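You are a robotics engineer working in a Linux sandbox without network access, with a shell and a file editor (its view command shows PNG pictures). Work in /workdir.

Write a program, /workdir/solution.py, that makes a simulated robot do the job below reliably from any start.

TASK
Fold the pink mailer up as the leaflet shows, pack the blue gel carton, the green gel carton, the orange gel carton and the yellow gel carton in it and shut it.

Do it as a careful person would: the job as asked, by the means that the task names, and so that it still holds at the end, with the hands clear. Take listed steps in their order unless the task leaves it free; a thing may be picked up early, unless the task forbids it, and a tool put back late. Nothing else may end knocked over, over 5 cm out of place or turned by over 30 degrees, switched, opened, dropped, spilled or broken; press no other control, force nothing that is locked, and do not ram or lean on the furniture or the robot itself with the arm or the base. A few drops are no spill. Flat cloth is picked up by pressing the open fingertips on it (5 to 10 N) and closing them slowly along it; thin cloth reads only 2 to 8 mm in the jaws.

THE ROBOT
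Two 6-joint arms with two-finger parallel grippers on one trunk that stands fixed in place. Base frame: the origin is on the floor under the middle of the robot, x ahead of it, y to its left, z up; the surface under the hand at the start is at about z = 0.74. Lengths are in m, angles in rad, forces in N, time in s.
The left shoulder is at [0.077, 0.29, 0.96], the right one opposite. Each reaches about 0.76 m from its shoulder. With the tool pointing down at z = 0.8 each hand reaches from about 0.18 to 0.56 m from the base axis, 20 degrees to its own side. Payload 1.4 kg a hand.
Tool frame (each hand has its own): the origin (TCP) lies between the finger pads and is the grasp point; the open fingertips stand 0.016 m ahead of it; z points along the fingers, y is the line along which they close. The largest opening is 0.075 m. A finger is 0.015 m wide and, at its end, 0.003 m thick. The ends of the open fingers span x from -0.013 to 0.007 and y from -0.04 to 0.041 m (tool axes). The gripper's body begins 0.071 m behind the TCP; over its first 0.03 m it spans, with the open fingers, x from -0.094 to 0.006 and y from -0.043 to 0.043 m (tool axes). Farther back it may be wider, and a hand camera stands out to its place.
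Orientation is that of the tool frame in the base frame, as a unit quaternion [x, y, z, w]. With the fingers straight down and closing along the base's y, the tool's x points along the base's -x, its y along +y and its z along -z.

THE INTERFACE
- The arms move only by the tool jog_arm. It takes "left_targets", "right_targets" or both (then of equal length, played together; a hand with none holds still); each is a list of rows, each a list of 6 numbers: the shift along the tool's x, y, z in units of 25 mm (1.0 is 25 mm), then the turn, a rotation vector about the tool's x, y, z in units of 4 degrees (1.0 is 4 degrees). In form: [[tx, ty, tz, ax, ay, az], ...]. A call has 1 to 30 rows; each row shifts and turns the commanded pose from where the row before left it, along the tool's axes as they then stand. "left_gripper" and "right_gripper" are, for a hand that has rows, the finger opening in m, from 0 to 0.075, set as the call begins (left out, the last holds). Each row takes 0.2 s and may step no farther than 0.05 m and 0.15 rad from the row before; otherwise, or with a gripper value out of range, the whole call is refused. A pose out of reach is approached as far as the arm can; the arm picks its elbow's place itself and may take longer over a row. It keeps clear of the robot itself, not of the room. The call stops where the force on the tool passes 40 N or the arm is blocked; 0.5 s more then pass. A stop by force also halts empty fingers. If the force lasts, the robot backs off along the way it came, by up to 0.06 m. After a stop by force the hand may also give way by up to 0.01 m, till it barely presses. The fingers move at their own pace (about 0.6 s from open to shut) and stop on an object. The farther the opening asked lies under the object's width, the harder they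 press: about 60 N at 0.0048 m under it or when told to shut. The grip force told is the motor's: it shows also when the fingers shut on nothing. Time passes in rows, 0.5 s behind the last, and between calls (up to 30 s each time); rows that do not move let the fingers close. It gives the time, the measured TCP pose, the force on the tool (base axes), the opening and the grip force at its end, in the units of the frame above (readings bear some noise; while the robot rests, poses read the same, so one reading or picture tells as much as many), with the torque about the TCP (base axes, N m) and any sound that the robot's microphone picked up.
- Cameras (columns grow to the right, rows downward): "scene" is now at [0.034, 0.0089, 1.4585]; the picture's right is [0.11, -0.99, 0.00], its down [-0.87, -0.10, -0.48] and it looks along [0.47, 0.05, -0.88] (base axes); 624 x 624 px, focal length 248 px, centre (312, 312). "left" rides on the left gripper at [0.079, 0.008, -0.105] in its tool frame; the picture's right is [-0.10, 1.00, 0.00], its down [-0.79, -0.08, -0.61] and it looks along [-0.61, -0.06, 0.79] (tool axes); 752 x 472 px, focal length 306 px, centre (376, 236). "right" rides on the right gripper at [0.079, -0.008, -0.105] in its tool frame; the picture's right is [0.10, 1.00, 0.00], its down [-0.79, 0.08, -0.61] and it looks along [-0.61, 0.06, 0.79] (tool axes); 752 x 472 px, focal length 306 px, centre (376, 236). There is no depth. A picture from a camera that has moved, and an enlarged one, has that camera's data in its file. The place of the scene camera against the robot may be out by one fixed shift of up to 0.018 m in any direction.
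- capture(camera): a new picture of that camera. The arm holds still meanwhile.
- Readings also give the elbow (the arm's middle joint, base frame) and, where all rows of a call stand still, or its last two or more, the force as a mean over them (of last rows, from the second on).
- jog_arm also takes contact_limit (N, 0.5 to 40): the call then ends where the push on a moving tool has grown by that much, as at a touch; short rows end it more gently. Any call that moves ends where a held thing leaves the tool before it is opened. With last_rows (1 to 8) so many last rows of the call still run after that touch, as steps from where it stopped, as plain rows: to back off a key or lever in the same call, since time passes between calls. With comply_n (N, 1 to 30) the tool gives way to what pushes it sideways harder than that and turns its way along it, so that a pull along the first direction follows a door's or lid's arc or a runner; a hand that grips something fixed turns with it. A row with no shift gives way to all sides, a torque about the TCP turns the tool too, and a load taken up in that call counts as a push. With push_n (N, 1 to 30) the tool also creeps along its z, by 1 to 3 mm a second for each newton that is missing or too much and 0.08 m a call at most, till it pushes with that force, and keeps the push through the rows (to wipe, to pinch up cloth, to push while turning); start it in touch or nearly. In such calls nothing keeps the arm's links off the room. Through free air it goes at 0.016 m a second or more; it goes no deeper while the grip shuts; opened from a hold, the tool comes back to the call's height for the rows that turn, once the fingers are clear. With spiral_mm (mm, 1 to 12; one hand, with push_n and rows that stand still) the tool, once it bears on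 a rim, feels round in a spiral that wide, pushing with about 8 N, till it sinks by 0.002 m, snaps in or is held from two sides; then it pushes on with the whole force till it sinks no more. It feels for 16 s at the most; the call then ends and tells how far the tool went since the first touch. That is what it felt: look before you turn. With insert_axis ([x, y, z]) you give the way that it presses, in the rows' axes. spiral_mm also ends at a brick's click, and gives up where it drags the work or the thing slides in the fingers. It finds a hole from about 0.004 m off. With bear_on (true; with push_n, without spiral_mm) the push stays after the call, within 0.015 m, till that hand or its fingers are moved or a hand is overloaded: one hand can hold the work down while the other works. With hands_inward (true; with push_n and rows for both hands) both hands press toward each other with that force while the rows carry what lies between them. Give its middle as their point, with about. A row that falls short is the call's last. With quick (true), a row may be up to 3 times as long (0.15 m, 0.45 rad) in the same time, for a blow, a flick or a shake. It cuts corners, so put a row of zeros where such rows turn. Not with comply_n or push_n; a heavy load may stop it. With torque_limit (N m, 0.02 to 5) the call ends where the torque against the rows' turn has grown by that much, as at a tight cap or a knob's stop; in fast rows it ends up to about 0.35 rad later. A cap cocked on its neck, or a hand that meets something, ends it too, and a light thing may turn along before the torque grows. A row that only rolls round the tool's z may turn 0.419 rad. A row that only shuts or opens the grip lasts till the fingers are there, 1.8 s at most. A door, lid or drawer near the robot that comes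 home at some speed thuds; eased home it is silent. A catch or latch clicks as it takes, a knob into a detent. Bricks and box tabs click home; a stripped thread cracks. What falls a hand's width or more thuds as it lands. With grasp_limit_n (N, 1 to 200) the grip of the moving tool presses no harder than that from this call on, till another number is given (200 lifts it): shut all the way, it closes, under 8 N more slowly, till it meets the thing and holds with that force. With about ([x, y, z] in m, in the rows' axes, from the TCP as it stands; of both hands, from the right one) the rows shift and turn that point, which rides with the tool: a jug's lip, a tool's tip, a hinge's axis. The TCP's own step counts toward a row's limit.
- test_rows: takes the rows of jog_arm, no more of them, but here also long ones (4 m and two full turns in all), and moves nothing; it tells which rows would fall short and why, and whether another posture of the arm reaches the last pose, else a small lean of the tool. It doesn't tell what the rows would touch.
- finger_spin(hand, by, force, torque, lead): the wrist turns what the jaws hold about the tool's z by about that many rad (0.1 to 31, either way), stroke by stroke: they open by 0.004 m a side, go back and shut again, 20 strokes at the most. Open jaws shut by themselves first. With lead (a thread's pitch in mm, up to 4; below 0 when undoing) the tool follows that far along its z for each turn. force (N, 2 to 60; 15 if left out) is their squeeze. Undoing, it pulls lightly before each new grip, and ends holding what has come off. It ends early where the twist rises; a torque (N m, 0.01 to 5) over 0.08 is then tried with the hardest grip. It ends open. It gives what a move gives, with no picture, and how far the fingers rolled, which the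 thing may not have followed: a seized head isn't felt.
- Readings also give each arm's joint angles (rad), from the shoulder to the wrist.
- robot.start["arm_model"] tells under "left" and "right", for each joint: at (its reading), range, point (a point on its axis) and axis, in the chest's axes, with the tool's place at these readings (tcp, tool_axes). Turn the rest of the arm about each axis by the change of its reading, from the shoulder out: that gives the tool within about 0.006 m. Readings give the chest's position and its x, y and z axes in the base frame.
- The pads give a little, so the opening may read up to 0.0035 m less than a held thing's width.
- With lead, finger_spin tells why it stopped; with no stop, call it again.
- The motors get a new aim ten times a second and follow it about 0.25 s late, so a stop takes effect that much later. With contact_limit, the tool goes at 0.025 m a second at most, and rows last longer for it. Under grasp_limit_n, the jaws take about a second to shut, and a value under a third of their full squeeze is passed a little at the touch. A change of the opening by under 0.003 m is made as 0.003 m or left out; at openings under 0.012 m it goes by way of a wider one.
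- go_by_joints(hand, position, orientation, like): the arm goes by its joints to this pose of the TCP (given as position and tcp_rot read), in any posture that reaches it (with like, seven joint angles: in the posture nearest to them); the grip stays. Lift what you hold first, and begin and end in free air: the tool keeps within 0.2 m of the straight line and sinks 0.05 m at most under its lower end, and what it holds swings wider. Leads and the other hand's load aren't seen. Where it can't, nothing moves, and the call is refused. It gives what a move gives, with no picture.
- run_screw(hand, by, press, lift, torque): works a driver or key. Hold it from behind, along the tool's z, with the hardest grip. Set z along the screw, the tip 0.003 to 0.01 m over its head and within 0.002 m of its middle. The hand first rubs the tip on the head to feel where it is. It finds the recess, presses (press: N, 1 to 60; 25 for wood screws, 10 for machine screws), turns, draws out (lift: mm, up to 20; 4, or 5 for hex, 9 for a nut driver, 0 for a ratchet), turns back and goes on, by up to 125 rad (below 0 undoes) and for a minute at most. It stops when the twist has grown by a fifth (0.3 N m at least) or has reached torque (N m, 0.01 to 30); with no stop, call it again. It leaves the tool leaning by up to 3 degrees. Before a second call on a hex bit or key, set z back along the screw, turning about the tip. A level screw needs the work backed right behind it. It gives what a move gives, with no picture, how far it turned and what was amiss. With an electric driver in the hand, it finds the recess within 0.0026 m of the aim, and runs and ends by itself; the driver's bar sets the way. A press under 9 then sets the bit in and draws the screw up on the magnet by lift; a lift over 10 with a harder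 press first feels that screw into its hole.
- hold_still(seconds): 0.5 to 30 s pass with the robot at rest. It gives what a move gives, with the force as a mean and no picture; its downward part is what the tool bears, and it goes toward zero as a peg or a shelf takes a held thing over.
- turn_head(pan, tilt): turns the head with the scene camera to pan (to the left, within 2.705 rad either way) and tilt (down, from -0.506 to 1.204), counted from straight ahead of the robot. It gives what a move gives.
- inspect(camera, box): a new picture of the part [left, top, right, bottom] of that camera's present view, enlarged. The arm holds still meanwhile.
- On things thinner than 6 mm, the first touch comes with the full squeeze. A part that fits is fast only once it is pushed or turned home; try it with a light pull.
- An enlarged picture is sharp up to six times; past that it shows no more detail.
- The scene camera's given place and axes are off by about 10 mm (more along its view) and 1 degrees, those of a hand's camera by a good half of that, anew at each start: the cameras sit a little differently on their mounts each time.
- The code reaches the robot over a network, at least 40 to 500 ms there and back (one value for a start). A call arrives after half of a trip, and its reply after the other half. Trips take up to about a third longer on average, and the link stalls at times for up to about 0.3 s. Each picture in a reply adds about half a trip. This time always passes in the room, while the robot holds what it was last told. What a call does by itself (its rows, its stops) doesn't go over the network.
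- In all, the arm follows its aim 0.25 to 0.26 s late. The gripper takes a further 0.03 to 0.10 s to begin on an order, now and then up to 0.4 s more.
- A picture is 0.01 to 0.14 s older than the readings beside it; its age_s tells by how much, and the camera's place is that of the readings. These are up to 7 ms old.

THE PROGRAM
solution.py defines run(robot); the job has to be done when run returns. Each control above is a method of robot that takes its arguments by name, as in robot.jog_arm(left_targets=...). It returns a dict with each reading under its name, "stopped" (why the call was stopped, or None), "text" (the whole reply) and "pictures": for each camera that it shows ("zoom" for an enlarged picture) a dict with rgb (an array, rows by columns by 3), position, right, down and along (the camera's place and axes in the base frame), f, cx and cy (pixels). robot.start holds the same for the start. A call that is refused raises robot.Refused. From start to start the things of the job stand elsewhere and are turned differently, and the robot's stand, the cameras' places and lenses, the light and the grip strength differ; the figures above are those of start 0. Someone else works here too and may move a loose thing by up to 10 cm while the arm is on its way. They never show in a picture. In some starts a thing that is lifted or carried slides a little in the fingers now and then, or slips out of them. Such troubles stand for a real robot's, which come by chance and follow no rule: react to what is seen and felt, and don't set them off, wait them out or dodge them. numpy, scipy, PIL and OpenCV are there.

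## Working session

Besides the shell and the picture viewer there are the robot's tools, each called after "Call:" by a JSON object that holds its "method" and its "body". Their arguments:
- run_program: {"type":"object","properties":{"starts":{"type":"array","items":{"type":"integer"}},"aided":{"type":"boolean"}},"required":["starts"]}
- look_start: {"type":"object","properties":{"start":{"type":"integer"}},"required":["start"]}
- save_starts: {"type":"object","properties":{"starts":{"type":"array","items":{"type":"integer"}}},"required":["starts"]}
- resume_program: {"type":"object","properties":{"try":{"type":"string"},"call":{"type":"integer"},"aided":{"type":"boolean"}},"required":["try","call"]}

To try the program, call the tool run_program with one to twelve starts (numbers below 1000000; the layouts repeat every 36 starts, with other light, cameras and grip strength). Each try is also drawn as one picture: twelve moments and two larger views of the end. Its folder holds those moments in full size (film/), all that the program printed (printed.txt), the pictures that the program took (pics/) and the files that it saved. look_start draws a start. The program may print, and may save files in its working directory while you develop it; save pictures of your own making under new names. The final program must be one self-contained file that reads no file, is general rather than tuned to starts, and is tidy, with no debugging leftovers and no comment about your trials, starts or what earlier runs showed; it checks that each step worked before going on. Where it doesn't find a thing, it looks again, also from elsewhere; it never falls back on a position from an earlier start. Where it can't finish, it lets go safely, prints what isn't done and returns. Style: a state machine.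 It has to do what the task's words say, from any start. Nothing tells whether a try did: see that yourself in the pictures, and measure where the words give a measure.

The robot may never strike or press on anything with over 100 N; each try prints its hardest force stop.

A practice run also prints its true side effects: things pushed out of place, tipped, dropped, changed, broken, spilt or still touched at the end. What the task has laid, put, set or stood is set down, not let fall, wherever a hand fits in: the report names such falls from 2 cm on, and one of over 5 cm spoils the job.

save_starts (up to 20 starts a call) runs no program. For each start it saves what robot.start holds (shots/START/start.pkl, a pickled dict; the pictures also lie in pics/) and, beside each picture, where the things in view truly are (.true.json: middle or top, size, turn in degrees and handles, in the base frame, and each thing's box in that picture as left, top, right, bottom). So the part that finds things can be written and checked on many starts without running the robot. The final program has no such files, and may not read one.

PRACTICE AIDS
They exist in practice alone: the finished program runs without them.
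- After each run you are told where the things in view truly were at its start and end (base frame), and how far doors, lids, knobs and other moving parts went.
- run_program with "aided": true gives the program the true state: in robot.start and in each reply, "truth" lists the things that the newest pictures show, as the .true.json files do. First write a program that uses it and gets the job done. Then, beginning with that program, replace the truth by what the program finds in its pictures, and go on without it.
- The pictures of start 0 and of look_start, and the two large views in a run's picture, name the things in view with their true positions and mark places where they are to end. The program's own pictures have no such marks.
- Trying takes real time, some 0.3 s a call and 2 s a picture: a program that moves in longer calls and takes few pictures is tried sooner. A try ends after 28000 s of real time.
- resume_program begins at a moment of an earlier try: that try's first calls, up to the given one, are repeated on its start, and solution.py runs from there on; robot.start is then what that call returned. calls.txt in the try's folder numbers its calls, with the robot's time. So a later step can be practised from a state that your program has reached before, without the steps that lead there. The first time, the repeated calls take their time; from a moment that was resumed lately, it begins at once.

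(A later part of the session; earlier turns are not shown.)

```bash
cd /workdir && wc -l src/*.py && cat build.py
```

```text
    71 src/00_head.py
    68 src/10_kin.py
   112 src/20_card.py
   209 src/30_world.py
   161 src/35_tracks.py
   509 src/37_moves.py
   105 src/38_steps.py
   192 src/40_motion.py
   103 src/50_sight.py
   160 src/52_find_card.py
   102 src/53_follow.py
   208 src/54_find_things.py
   129 src/56_eyes.py
   297 src/58_planner.py
   366 src/60_hands.py
   368 src/70_job.py
  3160 total
import sys,glob
read=lambda ps,keep: '\n\n'.join(''.join(l for l in open(p) if keep or not l.rstrip().endswith('#DBG')).rstrip()+'\n' for p in ps)
core=sorted(glob.glob('/workdir/src/[0-9]*.py')); final=sys.argv[1:]==['final']
parts=core if final else core+sys.argv[1:]
open('/workdir/solution.py','w').write(read(parts,not final))
open('/workdir/dev/core.py','w').write(read(core,True))
compile(open('/workdir/solution.py').read(),'solution.py','exec')
```

```bash
cd /workdir && cat src/58_planner.py
```

```text
# ---------------------------------------------------------------- choosing plans, and places for the mailer
# A pose of the mailer is x, y and its heading; the last counts as the arc that a point of the lid goes.

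POSE_SCALE = np.array([1.0, 1.0, 150.0])
POSE_STEP = np.array([20.0, 20.0, 10 * DEG])
POSES = np.array([260.0, -160.0, -130 * DEG]) + POSE_STEP * np.moveaxis(np.indices((14, 28, 15)), 0, -1)
HOME = np.array([390.0, 60.0, -90 * DEG])
GOOD_PLAN, POOR_PLAN = 0.3, 0.9
TOW_SCALE = np.array([1.0, 1.0, 450.0])
TOW_SPOTS = [('base', 0, 45), ('base', 0, -20), ('front', 0, -98), ('lid', 0, 170), ('tuck', 0, 285)] + [
    (part if part == 'base' else f'{name} {part}', side * u, v) for side, name in SIDES.items() for part, u, v in (
        ('base', 55, 10), ('outer', 140, 0), ('inner', 208, 0), ('front ear', 135, -95), ('back ear', 135, 95), ('wing', 122, 205))]
AREAS = np.array([cv2.contourArea(panel.outline[:, :2].astype('f4')) for panel in PANELS.values()])


def pose_of(mailer):
    return np.array([*mailer.place[:2], (mailer.heading + 1.5 * np.pi) % (2 * np.pi) - 1.5 * np.pi])


def pose_distance(a, b):
    return np.linalg.norm((a - b) * POSE_SCALE, axis=-1)


def plan_cost(plans):
    return sum(plan.cost for plan in plans) if plans else np.inf


def best_plans(options, mailer, table):
    """The cheapest plans, for the working arm and any holding one, among some choices; None if none can be done."""
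    best = None
    for work, hold in options:
        for side in SIDES:
            plans = solve_pair(work, hold, mailer, side, table) if hold else (work.solve(mailer, side, table),)
            if plans and plans[0] and plan_cost(plans) < plan_cost(best):
                best = plans
    return best


def mailer_room(mailer, table, poses):
    """How far the card would be from other things, and its base from dropping off the table, in some poses."""
    origins, axes = frames_of(at_origin({**mailer.angles, 'back': mailer.angles['back'] * (mailer.angles['back'] > TIPPING)}))
    edge = (origins[EDGE_PANEL] + apply(axes[EDGE_PANEL], EDGE_POINT))[EDGE_IS_CUT][::3]
    points = np.vstack([CUBE[::2] * (75, 25, 0), edge]) @ np.swapaxes(about(2, poses[..., 2]), -1, -2) + poses[..., None, :] * (1, 1, 0)
    balls = np.concatenate([points, np.zeros(points.shape[:-1] + (1,))], -1).astype('f4')
    room = np.minimum(table.room(balls[..., 4:, :]), SHELF_BRUSHED.room(balls[..., 4:, :]))
    return np.minimum(room.min(-1), table.support(points[..., :4, :]).min(-1))


def towed(mailer, name, spot, shift):
    """The poses that the mailer goes through while a spot of a panel is drawn along a line.

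    It trails like a cart, the less so, the wider the panel is that the finger presses on the table.
    """
    middles = np.array([mailer.point(each, panel.middle)[:2] @ (1, 1j) for each, panel in PANELS.items()])
    radii, centre = np.array([panel.radius for panel in PANELS.values()]), np.average(middles, weights=AREAS)
    spread = np.average(abs(middles - centre) ** 2 + radii ** 2 / 3, weights=AREAS) + 6 * PANELS[name].radius ** 2
    spot, step, angles = spot[:2] @ (1, 1j), shift @ (1, 1j) / 8, [0.0]
    for _ in range(8):
        lever = (spot - centre) * np.exp(1j * angles[-1])
        angles.append(angles[-1] + (lever.conjugate() * step).imag / (abs(lever) ** 2 + spread))
    places = spot + step * np.arange(9) + (mailer.place[:2] @ (1, 1j) - spot) * np.exp(1j * np.array(angles))
    return np.c_[places.real, places.imag, pose_of(mailer)[2] + angles]


class Route:
    """The ways by which the mailer can be slid to other poses."""

    STEPS = np.moveaxis(np.indices((3, 3, 3)), 0, -1).reshape(-1, 3)

    def __init__(self, mailer, table, empty):
        self.mailer, self.table, self.start = mailer, table, pose_of(mailer)
        self.pinches, self.spots = mailer.angles['front'] > STANDING, list(self.flat_spots()) if empty else []
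        self.grip = pinch_drag(mailer.angles) if self.pinches else press_drag(mailer.angles, UP * (TABLE + BOARD))
        self.room, self.least = mailer_room(mailer, table, POSES), min(mailer_room(mailer, table, self.start) - 1, 4)
        toll = 1 + np.maximum(15 - self.room, 0) ** 2 / 20 + 1e3 * (self.room < self.least - 8)
        away = pose_distance(POSES, self.start)
        self.length = self.direct = np.where(away < away.min() + 15, away * toll, np.inf)
        strides = pose_distance(POSE_STEP * (self.STEPS - 1), 0)[:, None, None, None] * toll
        for _ in range(45):
            padded = np.pad(self.length, 1, constant_values=np.inf)
            tries = np.array([padded[tuple(map(slice, step, step + toll.shape))] for step in self.STEPS]) + strides
            self.length = tries.min(0)
        tries[13] = np.inf
        self.back = self.STEPS[tries.argmin(0)] - 1

    def goals(self):
        """The cells that can be reached, those near the usual place of work first."""
        cells = np.argwhere((self.room > 8) & (self.length < 3000))
        remoteness = (pose_distance(POSES, HOME) + 0.2 * self.length + 4 * np.maximum(20 - self.room, 0))[tuple(cells.T)]
        order = np.argsort(remoteness)
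        return list(zip(map(tuple, cells[order]), remoteness[order]))

    def poses_to(self, cell):
        corners = [POSES[cell]]
        while self.length[cell] < self.direct[cell]:
            cell = tuple(cell + self.back[cell])
            corners.append(POSES[cell])
        poses = [self.start]
        while corners:
            for index, corner in enumerate(corners):
                line = np.linspace(poses[-1], corner, 2 + int(pose_distance(poses[-1], corner) / 12))[1:]
                if index == len(corners) - 1 or mailer_room(self.mailer, self.table, line).min() >= self.least:
                    break
            poses, corners = poses + list(line), corners[:index]
        return [Mailer.lying(*pose, self.mailer.angles) for pose in poses]

    @staticmethod
    def keeping(grip, mailers):
        """The track that keeps a grip on the mailer through some poses, and the mailer at each of its stations."""
        above, at, held = grip
        return Track([above, at] + [held] * len(mailers) + [at, above]), mailers[:1] * 2 + mailers + mailers[-1:] * 2

    def slide(self, mailers, grip):
        """Plans, for one hand, to keep a grip on the mailer through some poses; or None."""
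        track, mailers = self.keeping(grip, mailers)
        plans = single_plan([track], mailers, self.table)
        return plans if plan_cost(plans) < POOR_PLAN else None

    def flat_spots(self):
        """The spots at which the card may be pressed on the table, each with its panel's name and the grip for that."""
        mailer = self.mailer
        for name, u, v in TOW_SPOTS:
            spot = mailer.point(name, (u, v, BOARD / 2))
            if abs(corners_of(mailer)[NAMES.index(name), :, 2] - TABLE).max() < 4:
                yield spot, name, press_drag(mailer.angles, (spot - mailer.place * (1, 1, 0)) @ mailer.axes)

    def tow(self, goal):
        """Plans to draw the mailer by one pressed spot as near to a pose as can be, and where it then lies; or None."""
        mailer, options = self.mailer, []
        for spot, name, grip in self.spots:
            fit = least_squares(lambda shift: (towed(mailer, name, spot, shift)[-1] - goal) * TOW_SCALE, (0, 0), bounds=(-170, 170))
            poses = towed(mailer, name, spot, fit.x)
            if mailer_room(mailer, self.table, poses).min() >= self.least - 2 and poses[-1, 0] > POSES[..., 0].min() - 10:
                options.append((np.linalg.norm(fit.fun) + 0.1 * np.linalg.norm(fit.x), grip, fit.x, poses[-1]))
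        for left, grip, shift, end in sorted(options, key=lambda option: option[0]):
            if left < 0.75 * np.linalg.norm((goal - self.start) * TOW_SCALE):
                line = [Mailer.lying(*(self.start + (*part, 0)), mailer.angles) for part in np.linspace(0 * shift, shift, 6)]
                plans = self.slide(line, grip)
                if plans:
                    return plans, Mailer.lying(*end, mailer.angles)
        return None

    def steer(self, mailers):
        """Plans for both hands to take the mailer through some poses by two pressed spots, and where it then lies; or None."""
        options = {side: [] for side in SIDES}
        for spot, _, grip in self.spots:
            track, poses = self.keeping(grip, mailers)
            for side in SIDES:
                plan = track.solve(poses, side, self.table)
                options[side] += [(spot, plan)] if plan else []
        pairs = [(left.cost + right.cost + abs(np.linalg.norm(first - second) - 280) / 1000, left.track, right.track)
                 for first, left in options[1] for second, right in options[-1] if np.linalg.norm(first - second) > 170]
        for _, left, right in sorted(pairs, key=lambda pair: pair[0])[:12]:
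            plans = solve_pair(left, right, poses, 1, self.table)
            if plan_cost(plans) < POOR_PLAN:
                return plans, mailers[-1]
        return None

    def drag(self, cell):
        """Plans to slide the mailer toward a cell as far as can be done in one go, and where it then lies."""
        mailers = self.poses_to(cell)
        counts = np.unique(np.ceil(np.linspace(0, len(mailers), 7)[1:]).astype(int).clip(2))[::-1]
        for count in counts if self.pinches else ():
            plans = self.slide(mailers[:count], self.grip)
            if plans:
                return plans, mailers[count - 1]
        for count in counts if self.spots else ():
            found = self.tow(pose_of(mailers[count - 1])) or self.steer(mailers[:count])
            if found:
                return found
        raise Trouble('no way to slide the mailer')

    def passable(self, cell):
        """Whether some hand can grip the mailer all the way to a cell; a flat one has only to be in reach at the end."""
        mailers = self.poses_to(cell)[:0:-1]
        return all(self.slide([mailer], self.grip) for mailer in (mailers if self.pinches else mailers[:1]))

    def find_place(self, cost_at, most=80, enough=0.0):
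        """The cell in which the mailer lies best, or well enough, by some measure of cost; and that cost."""
        best, tried = (np.inf, None, np.inf), {}
        for coarse in (True, False):
            for cell, remoteness in self.goals():
                if remoteness / 500 + 0.1 > best[0] or best[2] < enough or len(tried) > most + 25 * (not coarse):
                    break
                near = [cost for other, cost in tried.items() if pose_distance(POSES[other], POSES[cell]) < 45]
                if cell not in tried and (not near if coarse else min(near, default=np.inf) < best[2] + 0.2):
                    tried[cell] = cost_at(Mailer.lying(*POSES[cell], self.mailer.angles))
                    if tried[cell] + remoteness / 500 < best[0] and self.passable(cell):
                        best = tried[cell] + remoteness / 500, cell, tried[cell]
        return best[1:]


def wall_cost(wall, angles, table):
    """A function that tells how ill a mailer lies for prying up its front or back wall and folding it."""
    ears = [(side, ear_names(side)[1]) for side in SIDES]
    steps = [(Step('pry front'), Step('fold front'))] if wall == 'front' else [(Step('pry ear', *ear), Step('raise back', *ear)) for ear in ears]
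    options = [(pry.choices(angles), pry.outcome(), fold.choices({**angles, **pry.outcome()})) for pry, fold in steps]

    def cost_at(mailer):
        costs = [plan_cost(best_plans(pry, mailer, table)) for pry, _, _ in options]
        return min(cost if cost > POOR_PLAN else max(cost, plan_cost(best_plans(fold, mailer.folded(pried), table)))
                   for cost, (_, pried, fold) in zip(costs, options))

    return cost_at


def first_wall(mailer, table):
    """The wall to begin with: the front one, unless there is no place to fold it, or none after that to raise the lid."""
    for wall in ('front', 'back'):
        cell, cost = Route(mailer, table, True).find_place(wall_cost(wall, mailer.angles, table), enough=POOR_PLAN)
        if cost > 2 * POOR_PLAN:
            return 'back'
        mailer = Mailer.lying(*POSES[cell], {**mailer.angles, **Step('fold front').outcome()})
    return 'front'


def snug(block):
    """A carton as it counts when the fingers work beside it."""
    return Block(block.middle, CARTON - (0, 5, 3), block.heading)


def lies_in(mailer, carton):
    return mailer.distance('base', np.r_[carton.middle[:2], TABLE][None])[0] < 5


def handy_spots(mailer, table, carton):
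    """Ways to lay a carton on the free table near the mailer, the shortest moves first."""
    x, y, heading = combinations(np.arange(300, 621, 40.0), np.arange(-320, 441, 40.0), np.arange(-90, 90, 30) * DEG)
    middles = np.c_[x, y, np.full(len(x), TABLE + CARTON[2] / 2)]
    balls = placed(CARTON_BALLS, middles, about(2, heading))
    good = np.flatnonzero((table.room(balls).min(1) > 25) & (table.support(balls).min(1) > 30)
                          & (np.min([mailer.distance(name, middles) for name in PANELS], axis=0) > 85))
    order = np.argsort(np.linalg.norm(middles[good] - carton.middle, axis=1) + 2 * abs(x[good] - 380) + 60 * abs(heading[good]))
    return [Block(middles[k], CARTON, heading[k]) for k in good[order]]


def single_plan(tracks, mailer, table):
    return best_plans([(track, None) for track in tracks], mailer, table)


def pick_cost(mailer, table, carton):
    return plan_cost(single_plan([Track(carton_stations(mailer, carton, FETCH_GRIPS)[0])], mailer, table))


def packing_cost(mailer, table, place):
    """How ill the mailer lies for packing the cartons that are left."""
    bare = table.holding({})
    costs = [plan_cost(single_plan([pack_track(mailer, carton, place)], mailer, bare)) for carton in table.cartons.values()]
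    costs = [cost if cost < GOOD_PLAN else min(cost, pick_cost(mailer, bare, carton) + 0.25, 2.0)
             for cost, carton in zip(costs, table.cartons.values())]
    return (np.mean(costs) + max(costs)) / 2 + 2 * (abs(pose_of(mailer) - HOME) > (70, 150, 25 * DEG)).any()


def fetches(mailer, table, carton, place):
    """Plans to lay a carton where it can be packed from; or, if there is none, where it is at least easier to take."""
    def fetch(spot):
        return single_plan([fetch_track(mailer, carton, spot, end) for end in (0, np.pi)], mailer, table)

    cost, possible = pick_cost(mailer, table, carton), False
    spots = handy_spots(mailer, table, carton) if cost < np.inf else []
    handy = (spot for spot in spots[:150] if plan_cost(single_plan([pack_track(mailer, spot, place)], mailer, table)) < GOOD_PLAN)
    for plans in filter(None, map(fetch, islice(handy, 12))):
        possible = True
        yield plans
    spots = sorted(spots, key=lambda spot: np.linalg.norm(spot.middle - carton.middle))[:150] if not possible else []
    yield from filter(None, map(fetch, islice((spot for spot in spots if pick_cost(mailer, table, spot) < cost - 0.08), 30)))


def raking(mailer, table, colour, carton):
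    """How to draw a carton toward the robot without taking it: what that and then taking it would cost, the kind, the colour and a plan."""
    track = rake_track(mailer, carton, np.sign(((HOME[0], 0, 0) - carton.middle) @ carton.axes[:, 1]))
    goal = track.facts['goal']
    plans = single_plan([track], mailer, table) if table.room(placed(CARTON_BALLS, goal.middle + UP * 15, goal.axes)).min() > -9 else None
    return plan_cost(plans) + min(pick_cost(mailer, table, goal), 2.0), 'rake', colour, plans


def carton_plan(mailer, table, place):
    """What to do next for a place in the mailer: pack a carton, or fetch or rake one nearer. Gives that, its colour and a plan."""
    cartons = sorted(table.cartons.items(), key=lambda item: min(np.linalg.norm(item[1].middle - arm_base(side)) for side in SIDES))
    beside = {colour: table.holding({other: snug(block) for other, block in cartons if other != colour}) for colour, _ in cartons}
    cartons = [(colour, carton) for colour, carton in cartons if lies_in(mailer, carton)] or cartons
    found = [('pack', colour, single_plan([pack_track(mailer, carton, place)], mailer, beside[colour])) for colour, carton in cartons]

    def least():
        return min(plan_cost(plans) for *_, plans in found)

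    for colour, carton in cartons:
        for plans in fetches(mailer, beside[colour], carton, place) if least() > GOOD_PLAN else ():
            found.append(('fetch', colour, plans))
            if least() < GOOD_PLAN:
                break
    if least() > 1.5 * POOR_PLAN:
        found.append(min((raking(mailer, beside[colour], colour, carton) for colour, carton in cartons), key=lambda each: each[0])[1:])
    kind, colour, plans = min(found, key=lambda each: plan_cost(each[2]) + 0.15 * (each[0] != 'pack'))
    if not plans:
        raise Trouble('no carton can be reached')
    return kind, colour, plans[0]
```

```bash
cd /workdir && cat src/70_job.py
```

```text
# ---------------------------------------------------------------- the job

MOST_TRIES, MOST_REPEATS, MOST_TROUBLES, MOST_DRAGS = 5, 8, 25, 7
HEAD_PANS = [0.0, 0.2, -0.2, 0.5, -0.5]
SQUEEZE_SHARES = [1.0, 0.75, 1.2, 0.6, 0.9]
WELL_SEEN = 0.55


class Job:
    """The state machine. Each state does a piece of the job, looks at what came of it and gives the next state."""

    def __init__(self, robot):
        self.robot, self.body = robot, Body(robot)
        self.eyes, self.hands, self.calibration = Eyes(self.body), Hands(self.body), Calibration(self.body.arms)
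        self.tries, self.drags, self.seated, self.packed = Counter(), 0, set(), {}
        self.hands.mailer, self.wary, self.mapped, self.upset = Mailer.lying(400, 0, 0), True, False, False
        self.folds, self.changing, self.earlier, self.first = self.mailer.angles, {}, defaultdict(list), None

    @property
    def mailer(self):
        return self.hands.mailer

    @property
    def table(self):
        return self.hands.table

    @property
    def degrees(self):
        return {name: angle / DEG for name, angle in self.mailer.angles.items()}

    @property
    def free_place(self):
        return min(set(range(len(CARTON_PLACES))) - set(self.packed.values()))

    def run(self):
        state, troubles = self.look_round, Counter()
        while state:
            try:
                self.recover()
                state = state()
            except (Trouble, ValueError, self.robot.Refused) as trouble:
                troubles[str(trouble)] += 1
                print(f'Trouble in {state.__name__}: {trouble}')
                self.upset = True
                if isinstance(trouble, Impasse) or troubles[str(trouble)] > MOST_REPEATS or sum(troubles.values()) > MOST_TROUBLES:
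                    return self.give_up(state)
        print('Done: the mailer is folded, packed and shut.')

    # ---- the states

    def look_round(self):
        """Find the flat mailer and the cartons, and map the table."""
        self.count('look round')
        for arm in self.body.arms:
            self.body.anchor(arm, arm.reading)
            self.hands.go(arm, np.r_[arm.aim[0], PARKED[1:]])
            self.hands.park(arm)
        self.eyes.aim_head(HEAD_PANS[self.tries['look round'] - 1])
        self.hands.mailer = search_mailer(self.eyes.wide(), self.mailer, np.arange(0, 360, 4) * DEG)
        self.fit_scene_camera(self.eyes.close(corners_of(self.mailer), 45), 1.0)
        self.eyes.wood['scene'] = wood_colour([self.eyes.last.seen_from(*self.eyes.camera)], self.mailer)
        self.map_table()
        return self.calibrate

    def calibrate(self):
        """Let each hand's camera see the flat mailer, first where it lies and then where the work is to begin."""
        self.count('calibrate')
        first, shots = not self.calibration.guesses, []
        for arm in self.body.arms:
            arm.opening = 0.0
            scene = Scene(self.mailer, self.table, self.body.other(arm).balls())
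            for q in survey_postures(scene, arm, self.mailer.point('base', EDGE_POINT[EDGE_IS_CUT][::2]), 5 if first else 8):
                self.hands.go(arm, q, 40.0)
                shots.append(self.eyes.hand(arm))
            self.hands.park(arm)
        view = self.eyes.close(corners_of(self.mailer), 45)
        self.check_unmoved(view)
        aims = [arm.as_read(arm.aim) for arm in self.body.arms]
        self.hands.mailer = self.calibration.add(self.mailer, shots)
        for arm, aim in zip(self.body.arms, aims):
            arm.aim = arm.true(aim)
            self.eyes.wood[arm.name] = wood_colour((shot.view() for shot in shots if shot.arm is arm), self.mailer)
        self.fit_scene_camera(view, 1e-3)
        self.map_table()
        self.note_calibration()  #DBG
        if first:
            return self.bring_in
        return self.fold_walls if self.calibration.good_shots() >= 6 else self.calibrate

    def bring_in(self):
        """Slide the flat mailer to where the first of its walls can be folded."""
        self.first = self.first or first_wall(self.mailer, self.table)
        cost_at = wall_cost(self.first, self.mailer.angles, self.table)
        remote = pose_distance(pose_of(self.mailer), HOME) > 220 and not self.drags
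        return self.bring_in if self.improve_place(cost_at, cost_at(self.mailer) + remote, GOOD_PLAN) else self.calibrate

    def fold_walls(self):
        return self.fold_walls if self.fold(wall_steps(self.degrees, self.tries, self.hands.tipped, self.first)) else self.fold_sides

    def fold_sides(self):
        return self.fold_sides if self.fold(side_steps(self.degrees, self.tries, self.seated)) else self.fold_lid

    def fold_lid(self):
        return self.fold_lid if self.fold(lid_steps(self.degrees, self.tries)) else self.pack

    def pack(self):
        """Pack one more carton, or bring one within reach."""
        self.find_cartons()
        if not self.table.cartons:
            return self.close

        def cost_at(mailer):
            return packing_cost(mailer, self.table, self.free_place)

        if self.improve_place(cost_at, cost_at(self.mailer), 0.5, 30):
            return self.pack
        for last in (False, False, True):
            kind, colour, plan = carton_plan(self.mailer, self.table, self.free_place)
            self.note_plan(f'{kind} {colour}', [plan])  #DBG
            if self.carton_lies_still(self.hands.approach(plan), colour) or last:
                break
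            self.hands.clear()
            if not self.table.cartons:
                return self.pack
        self.count(f'{kind} the {colour} carton')
        self.check_unmoved()
        self.move_carton(kind, colour, plan)
        self.drags = 0
        self.look()
        return self.pack

    def close(self):
        """Shut the lid, and see that it stays shut."""
        slope = 180 - self.degrees['back'] - self.degrees['lid']
        if slope < 5:
            self.body.wait(10)
            self.look()
            return None if 180 - self.degrees['back'] - self.degrees['lid'] < 5 else self.close
        self.fold([Step('shut' if slope < 16 else 'close')])
        return self.close

    # ---- acting

    def count(self, act):
        self.tries[act] += 1
        if self.tries[act] > MOST_TRIES:
            raise Impasse(f'{act} did not work')

    def fold(self, steps):
        """Do one of some steps, or slide the mailer to where one can be done; tells whether there was any."""
        if not steps:
            return False
        options = {step: step.choices(self.mailer.angles) for step in steps}
        for step in steps:
            for work, _ in options[step]:
                work.shun(self.earlier[step])
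        step, plans = min(((step, best_plans(options[step], self.mailer, self.table)) for step in steps), key=lambda each: plan_cost(each[1]))

        def cost_at(mailer):
            return plan_cost(best_plans([choice for each in steps[:2] for choice in options[each]], mailer, self.table))

        if not self.improve_place(cost_at, plan_cost(plans), GOOD_PLAN * len(plans or [1]) + 2 * self.hands.tipped):
            if not plans:
                raise Impasse(f'no way to {step}')
            self.note_plan(step, plans)  #DBG
            self.hands.approach(plans[-1])
            self.check_unmoved()
            self.count(step)
            self.drags, self.changing = 0, step.outcome()
            self.earlier[step].append(plans[0])
            self.hands.work(self.action(step), *plans)
            self.look()
        return True

    def action(self, step):
        hands = self.hands
        if step.kind.startswith('pry'):
            return lambda plan: hands.pry(plan, SQUEEZE_SHARES[self.tries[step] - 1])
        if step.kind == 'curl side':
            return lambda plan: hands.overfold(plan, 35)
        if step.kind == 'close':
            return lambda plan: hands.close(plan, 6 + 3 * self.tries[step])
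        return {'fold front': hands.overfold, 'raise back': hands.overfold, 'fold back': hands.overfold,
                'fold tuck': hands.overfold, 'roll first side': hands.roll, 'roll side': hands.roll, 'seat side': hands.roll,
                'press base': hands.press}.get(step.kind, hands.stroke)

    def move_carton(self, kind, colour, plan):
        """Draw a carton along or carry it, and note where it should then be."""
        cartons = self.table.cartons
        self.table.cartons = {other: snug(block) for other, block in cartons.items() if other != colour}
        try:
            if kind == 'rake':
                self.hands.rake(plan)
            else:
                self.hands.carry(plan, self.unmoved)
            if kind == 'pack':
                self.packed[colour] = self.free_place
                del cartons[colour]
            else:
                cartons[colour] = plan.track.facts['goal']
        finally:
            self.table.cartons = cartons

    def improve_place(self, cost_at, cost, good, most=80):
        """Slide the mailer toward a better place unless it lies well enough; tells whether it was moved."""
        if cost <= good * (1 + self.drags / 2) or self.drags >= MOST_DRAGS:
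            return False
        route = Route(self.mailer, self.table, not self.packed)
        cell, least = route.find_place(cost_at, most)
        if not least < cost - 0.15:
            return False
        self.drags += 1
        plans, end = route.drag(cell)
        self.note_plan('drag to %s' % (pose_of(end) / (1, 1, DEG) + (0, 0, 90)).round(), plans)  #DBG
        self.hands.approach(plans[0])
        self.check_unmoved()
        self.hands.drag(plans, end)
        self.look()
        return True

    def recover(self):
        if self.upset:
            self.hands.let_go()
            if self.mapped:
                self.look()
            self.upset = False

    def give_up(self, state):
        with contextlib.suppress(Trouble, self.robot.Refused):
            self.hands.let_go()
            self.hands.clear()
        loose = [colour for colour in COLOURS if colour not in self.packed]
        print(f"Not done: stopped in {state.__name__}; the mailer is not shut; cartons not packed: {', '.join(loose) or 'none'}.")

    # ---- looking

    def fit_scene_camera(self, view, loose):
        self.hands.mailer, view, _, (good, bad) = fit_camera(self.mailer, view, (15, DEG), FAR_REACHES, loose)
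        if good < 3 * bad or good < 100:
            raise Trouble('the flat mailer was not found')
        self.eyes.camera = view.place, view.axes

    def map_table(self):
        self.find_cartons()
        self.table.tray = tray_under(self.table.cartons.values())
        self.table.survey(self.eyes.last, self.eyes.wood['scene'], self.mailer)
        self.mapped = True

    def look(self):
        """Take the hands away and see how the mailer is now."""
        self.hands.clear()
        for side in SIDES:
            if flap_names(side)[2] in self.changing and self.hands.clicked():
                self.seated.add(side)
                self.body.heard = ''
        self.hands.mailer, self.hands.tipped = self.follow()
        self.folds, self.changing = self.mailer.angles, {}

    def follow(self):
        """The mailer as the scene camera shows it, and whether it is tipped; where it isn't as thought, it is searched for."""
        expected, readings = self.mailer.folded({**self.folds, **self.changing}), []
        fixed = [name for side in self.seated for name in (*ear_names(side), *flap_names(side))]
        for reach in (0, 48, 180):
            guess = search_mailer(self.eyes.wide(), expected, np.arange(-reach, reach + 1, 4) * DEG) if reach else expected
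            view = self.eyes.close([corners_of(guess), corners_of(guess.folded(self.folds))], 35)
            readings.append(read_mailer(view, np.r_[guess.place[:2], guess.heading], self.folds, guess.angles, fixed))
            mailer, tipped, doubt = min(readings, key=lambda reading: reading[2])
            self.trust = doubt  #DBG
            if doubt < (0.25 if reach < 180 else 0.45):
                return mailer, tipped
        raise Trouble('the mailer cannot be made out')

    def unmoved(self, view=None):
        good, bad = agreement(self.hands.shape, view or self.eyes.close(corners_of(self.hands.shape), 30))
        self.note_check(good, bad)  #DBG
        wary, self.wary = self.wary, bad < 1.5 * good + 15
        return self.wary or not wary

    def check_unmoved(self, view=None):
        if not self.unmoved(view):
            raise Trouble('the mailer has been moved')

    def carton_lies_still(self, arm, colour):
        """See from nearby whether a carton lies where it was thought to; if it doesn't, find where it is."""
        known = self.table.cartons[colour]
        found = self.carton_in(self.eyes.hand(arm).view(), arm.name, colour, known)
        self.note_carton(known, found, colour)  #DBG
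        if not found or apart(found, known) > 20 and visible_share(self.eyes.last, self.mailer, known) > WELL_SEEN:
            self.hands.clear()
            self.find_cartons(colour)
            return False
        along, across, _ = abs((found.middle - known.middle) @ known.axes)
        if along < 12 and across < 5 and abs(np.sin(found.heading - known.heading)) < 0.17:
            return True
        self.table.cartons[colour] = found
        return False

    def find_cartons(self, doubted=None):
        """See which cartons are packed and where the others lie. One that the card hides stays where it was last seen."""
        wide, wood = self.eyes.wide(), self.eyes.wood['scene']
        cartons = {**{colour: packed_carton(self.mailer, place) for colour, place in self.packed.items()}, **self.table.cartons}
        seen = self.cartons_at({colour: carton.middle for colour, carton in cartons.items()}, cartons)
        lost = [colour for colour in COLOURS if colour not in seen or apart(seen[colour], cartons[colour]) > 30]
        seen.update(self.cartons_at({colour: colour_spot(wide, colour_mask(wide, wood, colour)) for colour in lost}, cartons))
        for colour in COLOURS:
            known, found = cartons.get(colour), seen.get(colour)
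            if found and visible_share(wide, self.mailer, found) > WELL_SEEN:
                cartons[colour] = found
            elif not known or colour == doubted or colour not in self.packed and visible_share(wide, self.mailer, known) > WELL_SEEN:
                cartons[colour] = found or self.search_carton(colour, known)
        self.packed = {}
        for place in range(len(CARTON_PLACES)):
            self.packed.update([(colour, place) for colour, carton in cartons.items() if lies_at(self.mailer, carton, place)][:1])
        self.table.cartons = {colour: carton for colour, carton in cartons.items() if colour not in self.packed}

    def cartons_at(self, spots, known):
        """The cartons that enlarged pictures of some spots show, by their colours."""
        spots, seen = {colour: spot for colour, spot in spots.items() if spot is not None}, {}
        while spots:
            first = next(iter(spots.values()))
            group = [colour for colour, spot in spots.items() if np.linalg.norm(spot - first) < 260]
            view = self.eyes.close([spots.pop(colour) for colour in group], 90)
            seen.update({colour: self.carton_in(view, 'scene', colour, known.get(colour)) for colour in group})
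        return {colour: carton for colour, carton in seen.items() if carton}

    def search_carton(self, colour, known):
        """Look with the hands' cameras round the place where a carton was last seen."""
        self.count('finding the cartons')
        for arm in sorted(self.body.arms, key=lambda arm: -arm.side * known.middle[1]) if known else ():
            scene, found = Scene(self.mailer, self.table, self.body.other(arm).balls()), None
            for q in survey_postures(scene, arm, known.middle + np.pad(90 * COMPASS, ((0, 0), (0, 1))), 4):
                if not found:
                    self.hands.go(arm, q, 40.0)
                    found = self.carton_in(self.eyes.hand(arm).view(), arm.name, colour)
            self.hands.park(arm)
            if found:
                return found
        raise Trouble(f'the {colour} carton is not in sight')

    def carton_in(self, view, camera, colour, known=None):
        """A carton in a view, on the level of whatever it lies on; or None."""
        mask, level = colour_mask(view, self.eyes.wood.get(camera, self.eyes.wood['scene']), colour), self.level_under(known)
        carton = find_carton(view, mask, level, self.mailer, known)
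        if carton and self.level_under(carton) != level:
            return find_carton(view, mask, self.level_under(carton), self.mailer, known)
        return carton

    def level_under(self, carton):
        if not (carton and self.table.tray) or self.table.tray.room(np.r_[carton.middle[:2], TABLE, 0]) < 1:
            return TABLE + TRAY[2]
        return TABLE + BOARD * lies_in(self.mailer, carton)


def apart(first, second):
    return np.linalg.norm(first.middle - second.middle)


def packed_carton(mailer, place):
    return Block(mailer.point('base', (CARTON_PLACES[place][0], 0, (BOARD + CARTON[2]) / 2)), CARTON, mailer.heading + np.pi / 2)


def lies_at(mailer, carton, place):
    u, v, _ = (carton.middle - mailer.place) @ mailer.axes
    return abs(u - 1.05 * CARTON_PLACES[place][0]) < 17 and abs(v) < 28 and abs(np.cos(carton.heading - mailer.heading)) < 0.3


def run(robot):
    Job(robot).run()
```

```bash
cd /workdir && grep -n "^def \|^class \|^[A-Z_]* = " src/37_moves.py | tail -40; cat dev/st.py; cat dev/n.sh; ls runs 2>/dev/null | tail -5; ls | head -50
```

```text
92:def ear_names(side):
96:def cinch_track(angles, side):
118:def free_track(stations, **facts):
122:def push_station(mailer, name, spot, moments=None, away=0.0, back=0.0, deepest=14.0):
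135:def stroke_stations(shapes, name, spots, moments, deepest=14.0):
142:def fold_angles(first, last):
147:def crease_moments(name, angles, rest):
155:def ear_track(angles, name, last):
171:def stepping(count, steps, reach=1):
178:def pinch_ways(name, edges, pointing, slants, bends=(0.0,)):
200:def wall_stations(shapes, name, pinch, held, costs):
216:def front_track(angles, lead, last):
224:def back_track(angles, side, lead, last, toll=0.0):
239:def flap_names(side):
243:def flap_ways(side):
249:def under(mailer, name, out, along, axes):
255:def flap_shape(mailer, side, degrees):
260:LIFT = [(8, 5, 28, 53, 0.8, 52), (22, 8, 32, 51, 1.6, 52), (43, 9, 34, 49, 1.8, 50), (63, 9, 35, 48, 1.9, 47),
263:ROLL = [(58, 53, 15, 34, 0.7, 54), (70, 55, 16, 34, 1.1, 53), (79, 53, 16, 34, 0.8, 50), (88, 51, 15, 34, 0.7, 45),
269:def lift_track(angles, side, steepness):
285:def curl_track(angles, side, last):
309:def seat_stations(mailer, side):
322:def seat_track(angles, side):
327:def roll_track(angles, side, steepness):
350:def pinch_drag(angles):
358:def press_drag(angles, spot):
365:def wing_track(angles, side, last):
375:def tuck_track(angles, last, lean):
399:CLOSING = [(15, 106, 22, 77, 42.5, 2.4, 3.8), (33, 108, 29, 67, 42.5, 2.8, 4.1), (50, 112, 37, 60, 42.5, 3.8, 4.8),
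404:def closing_track(angles):
438:def shut_track(angles):
447:CARTON = np.array([85.0, 36.0, 36.0])
448:CARTON_PLACES = [(68.0, 12 * DEG), (-68.0, -12 * DEG), (23.0, 0.0), (-23.0, 0.0)]
450:PACK_GRIPS = np.arange(0, 57, 7) * DEG, [-12.0, 0.0, 12.0, 24.0], np.arange(-10, 11, 5) * DEG, [0.0]
451:FETCH_GRIPS = np.arange(0, 65, 8) * DEG, [-28.0, -16.0, -3.0, 12.0], np.arange(-24, 25, 8) * DEG, np.arange(-20, 21, 10) * DEG
452:CARTON_BALLS = np.array([(x, 0, 0, 24) for x in (-26, 0, 26)], float)
455:def carton_stations(mailer, carton, grips):
474:def pack_track(mailer, carton, place):
487:def fetch_track(mailer, carton, goal, end):
498:def rake_track(mailer, carton, way):
from g2 import *
import pickle
def state(run,k=-1):
    d=pickle.load(open('/workdir/runs/%s/meta.pkl'%run,'rb')); l=d['looks'][k]
    fs=sorted(glob.glob('/workdir/runs/%s/map*.pkl'%run)); v,_,cs,tray,t=world(fs[-1])
    t.cartons={c:Block(p,CARTON,h) for c,(p,h) in zip(l['colours'],l['cartons'])}
    return Mailer.lying(*l['result']),t,v,l
def draw(v,S,ms,name='a'):
    px=v.pixels(Ground.POINTS); bare,top,h=S.dbg
    im=np.dstack([v.at(v.rgb[:,:,k],px) for k in(2,1,0)])
    im[h>0]=im[h>0]*.4+np.c_[0*h[h>0],255-h[h>0]*.8,h[h>0]*.8]*.6
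    im[top^grown(top,-1)]=(255,0,0); t=Ground.fill([box_corners(S.tray)])>0; im[t^grown(t,-1)]=(255,0,255)
    for m,c in zip(ms,[(0,0,0),(255,255,255),(0,255,255),(0,128,0)]):
        t=Ground.fill(corners_of(m)*(1,1,0)+UP*TABLE)>0; im[t^grown(t,-1)]=c
    cv2.imwrite('/workdir/pics/%s.png'%name,cv2.resize(im[25:265,45:405][::-1,::-1].clip(0,255).astype('u1'),None,fx=2.5,fy=2.5))
#!/bin/bash
# short view of a run's notes: n.sh RUN [START] [WIDTH]
for f in /workdir/runs/$1_start${2:-*}/notes.txt; do echo "--- $(basename $(dirname $f))"; grep -E '^(##|!!|   STOP|   SOUND)' $f | sed -E 's/ fit \[.*//; s/^## //; s/\((middle)\) //; s/left /L/; s/right /R/; s/ moved [0-4]( |$)/ /; s/ d0\.(0.|1[0-4])//' | cut -c1-${3:-150} | uniq; done
082_start62
082_start63
082_start70
082_start71
082_start86
build.py
dev
exp
geo.py
pics
runs
shots
solution.py
src
start0
tab.py
topdown.py
```

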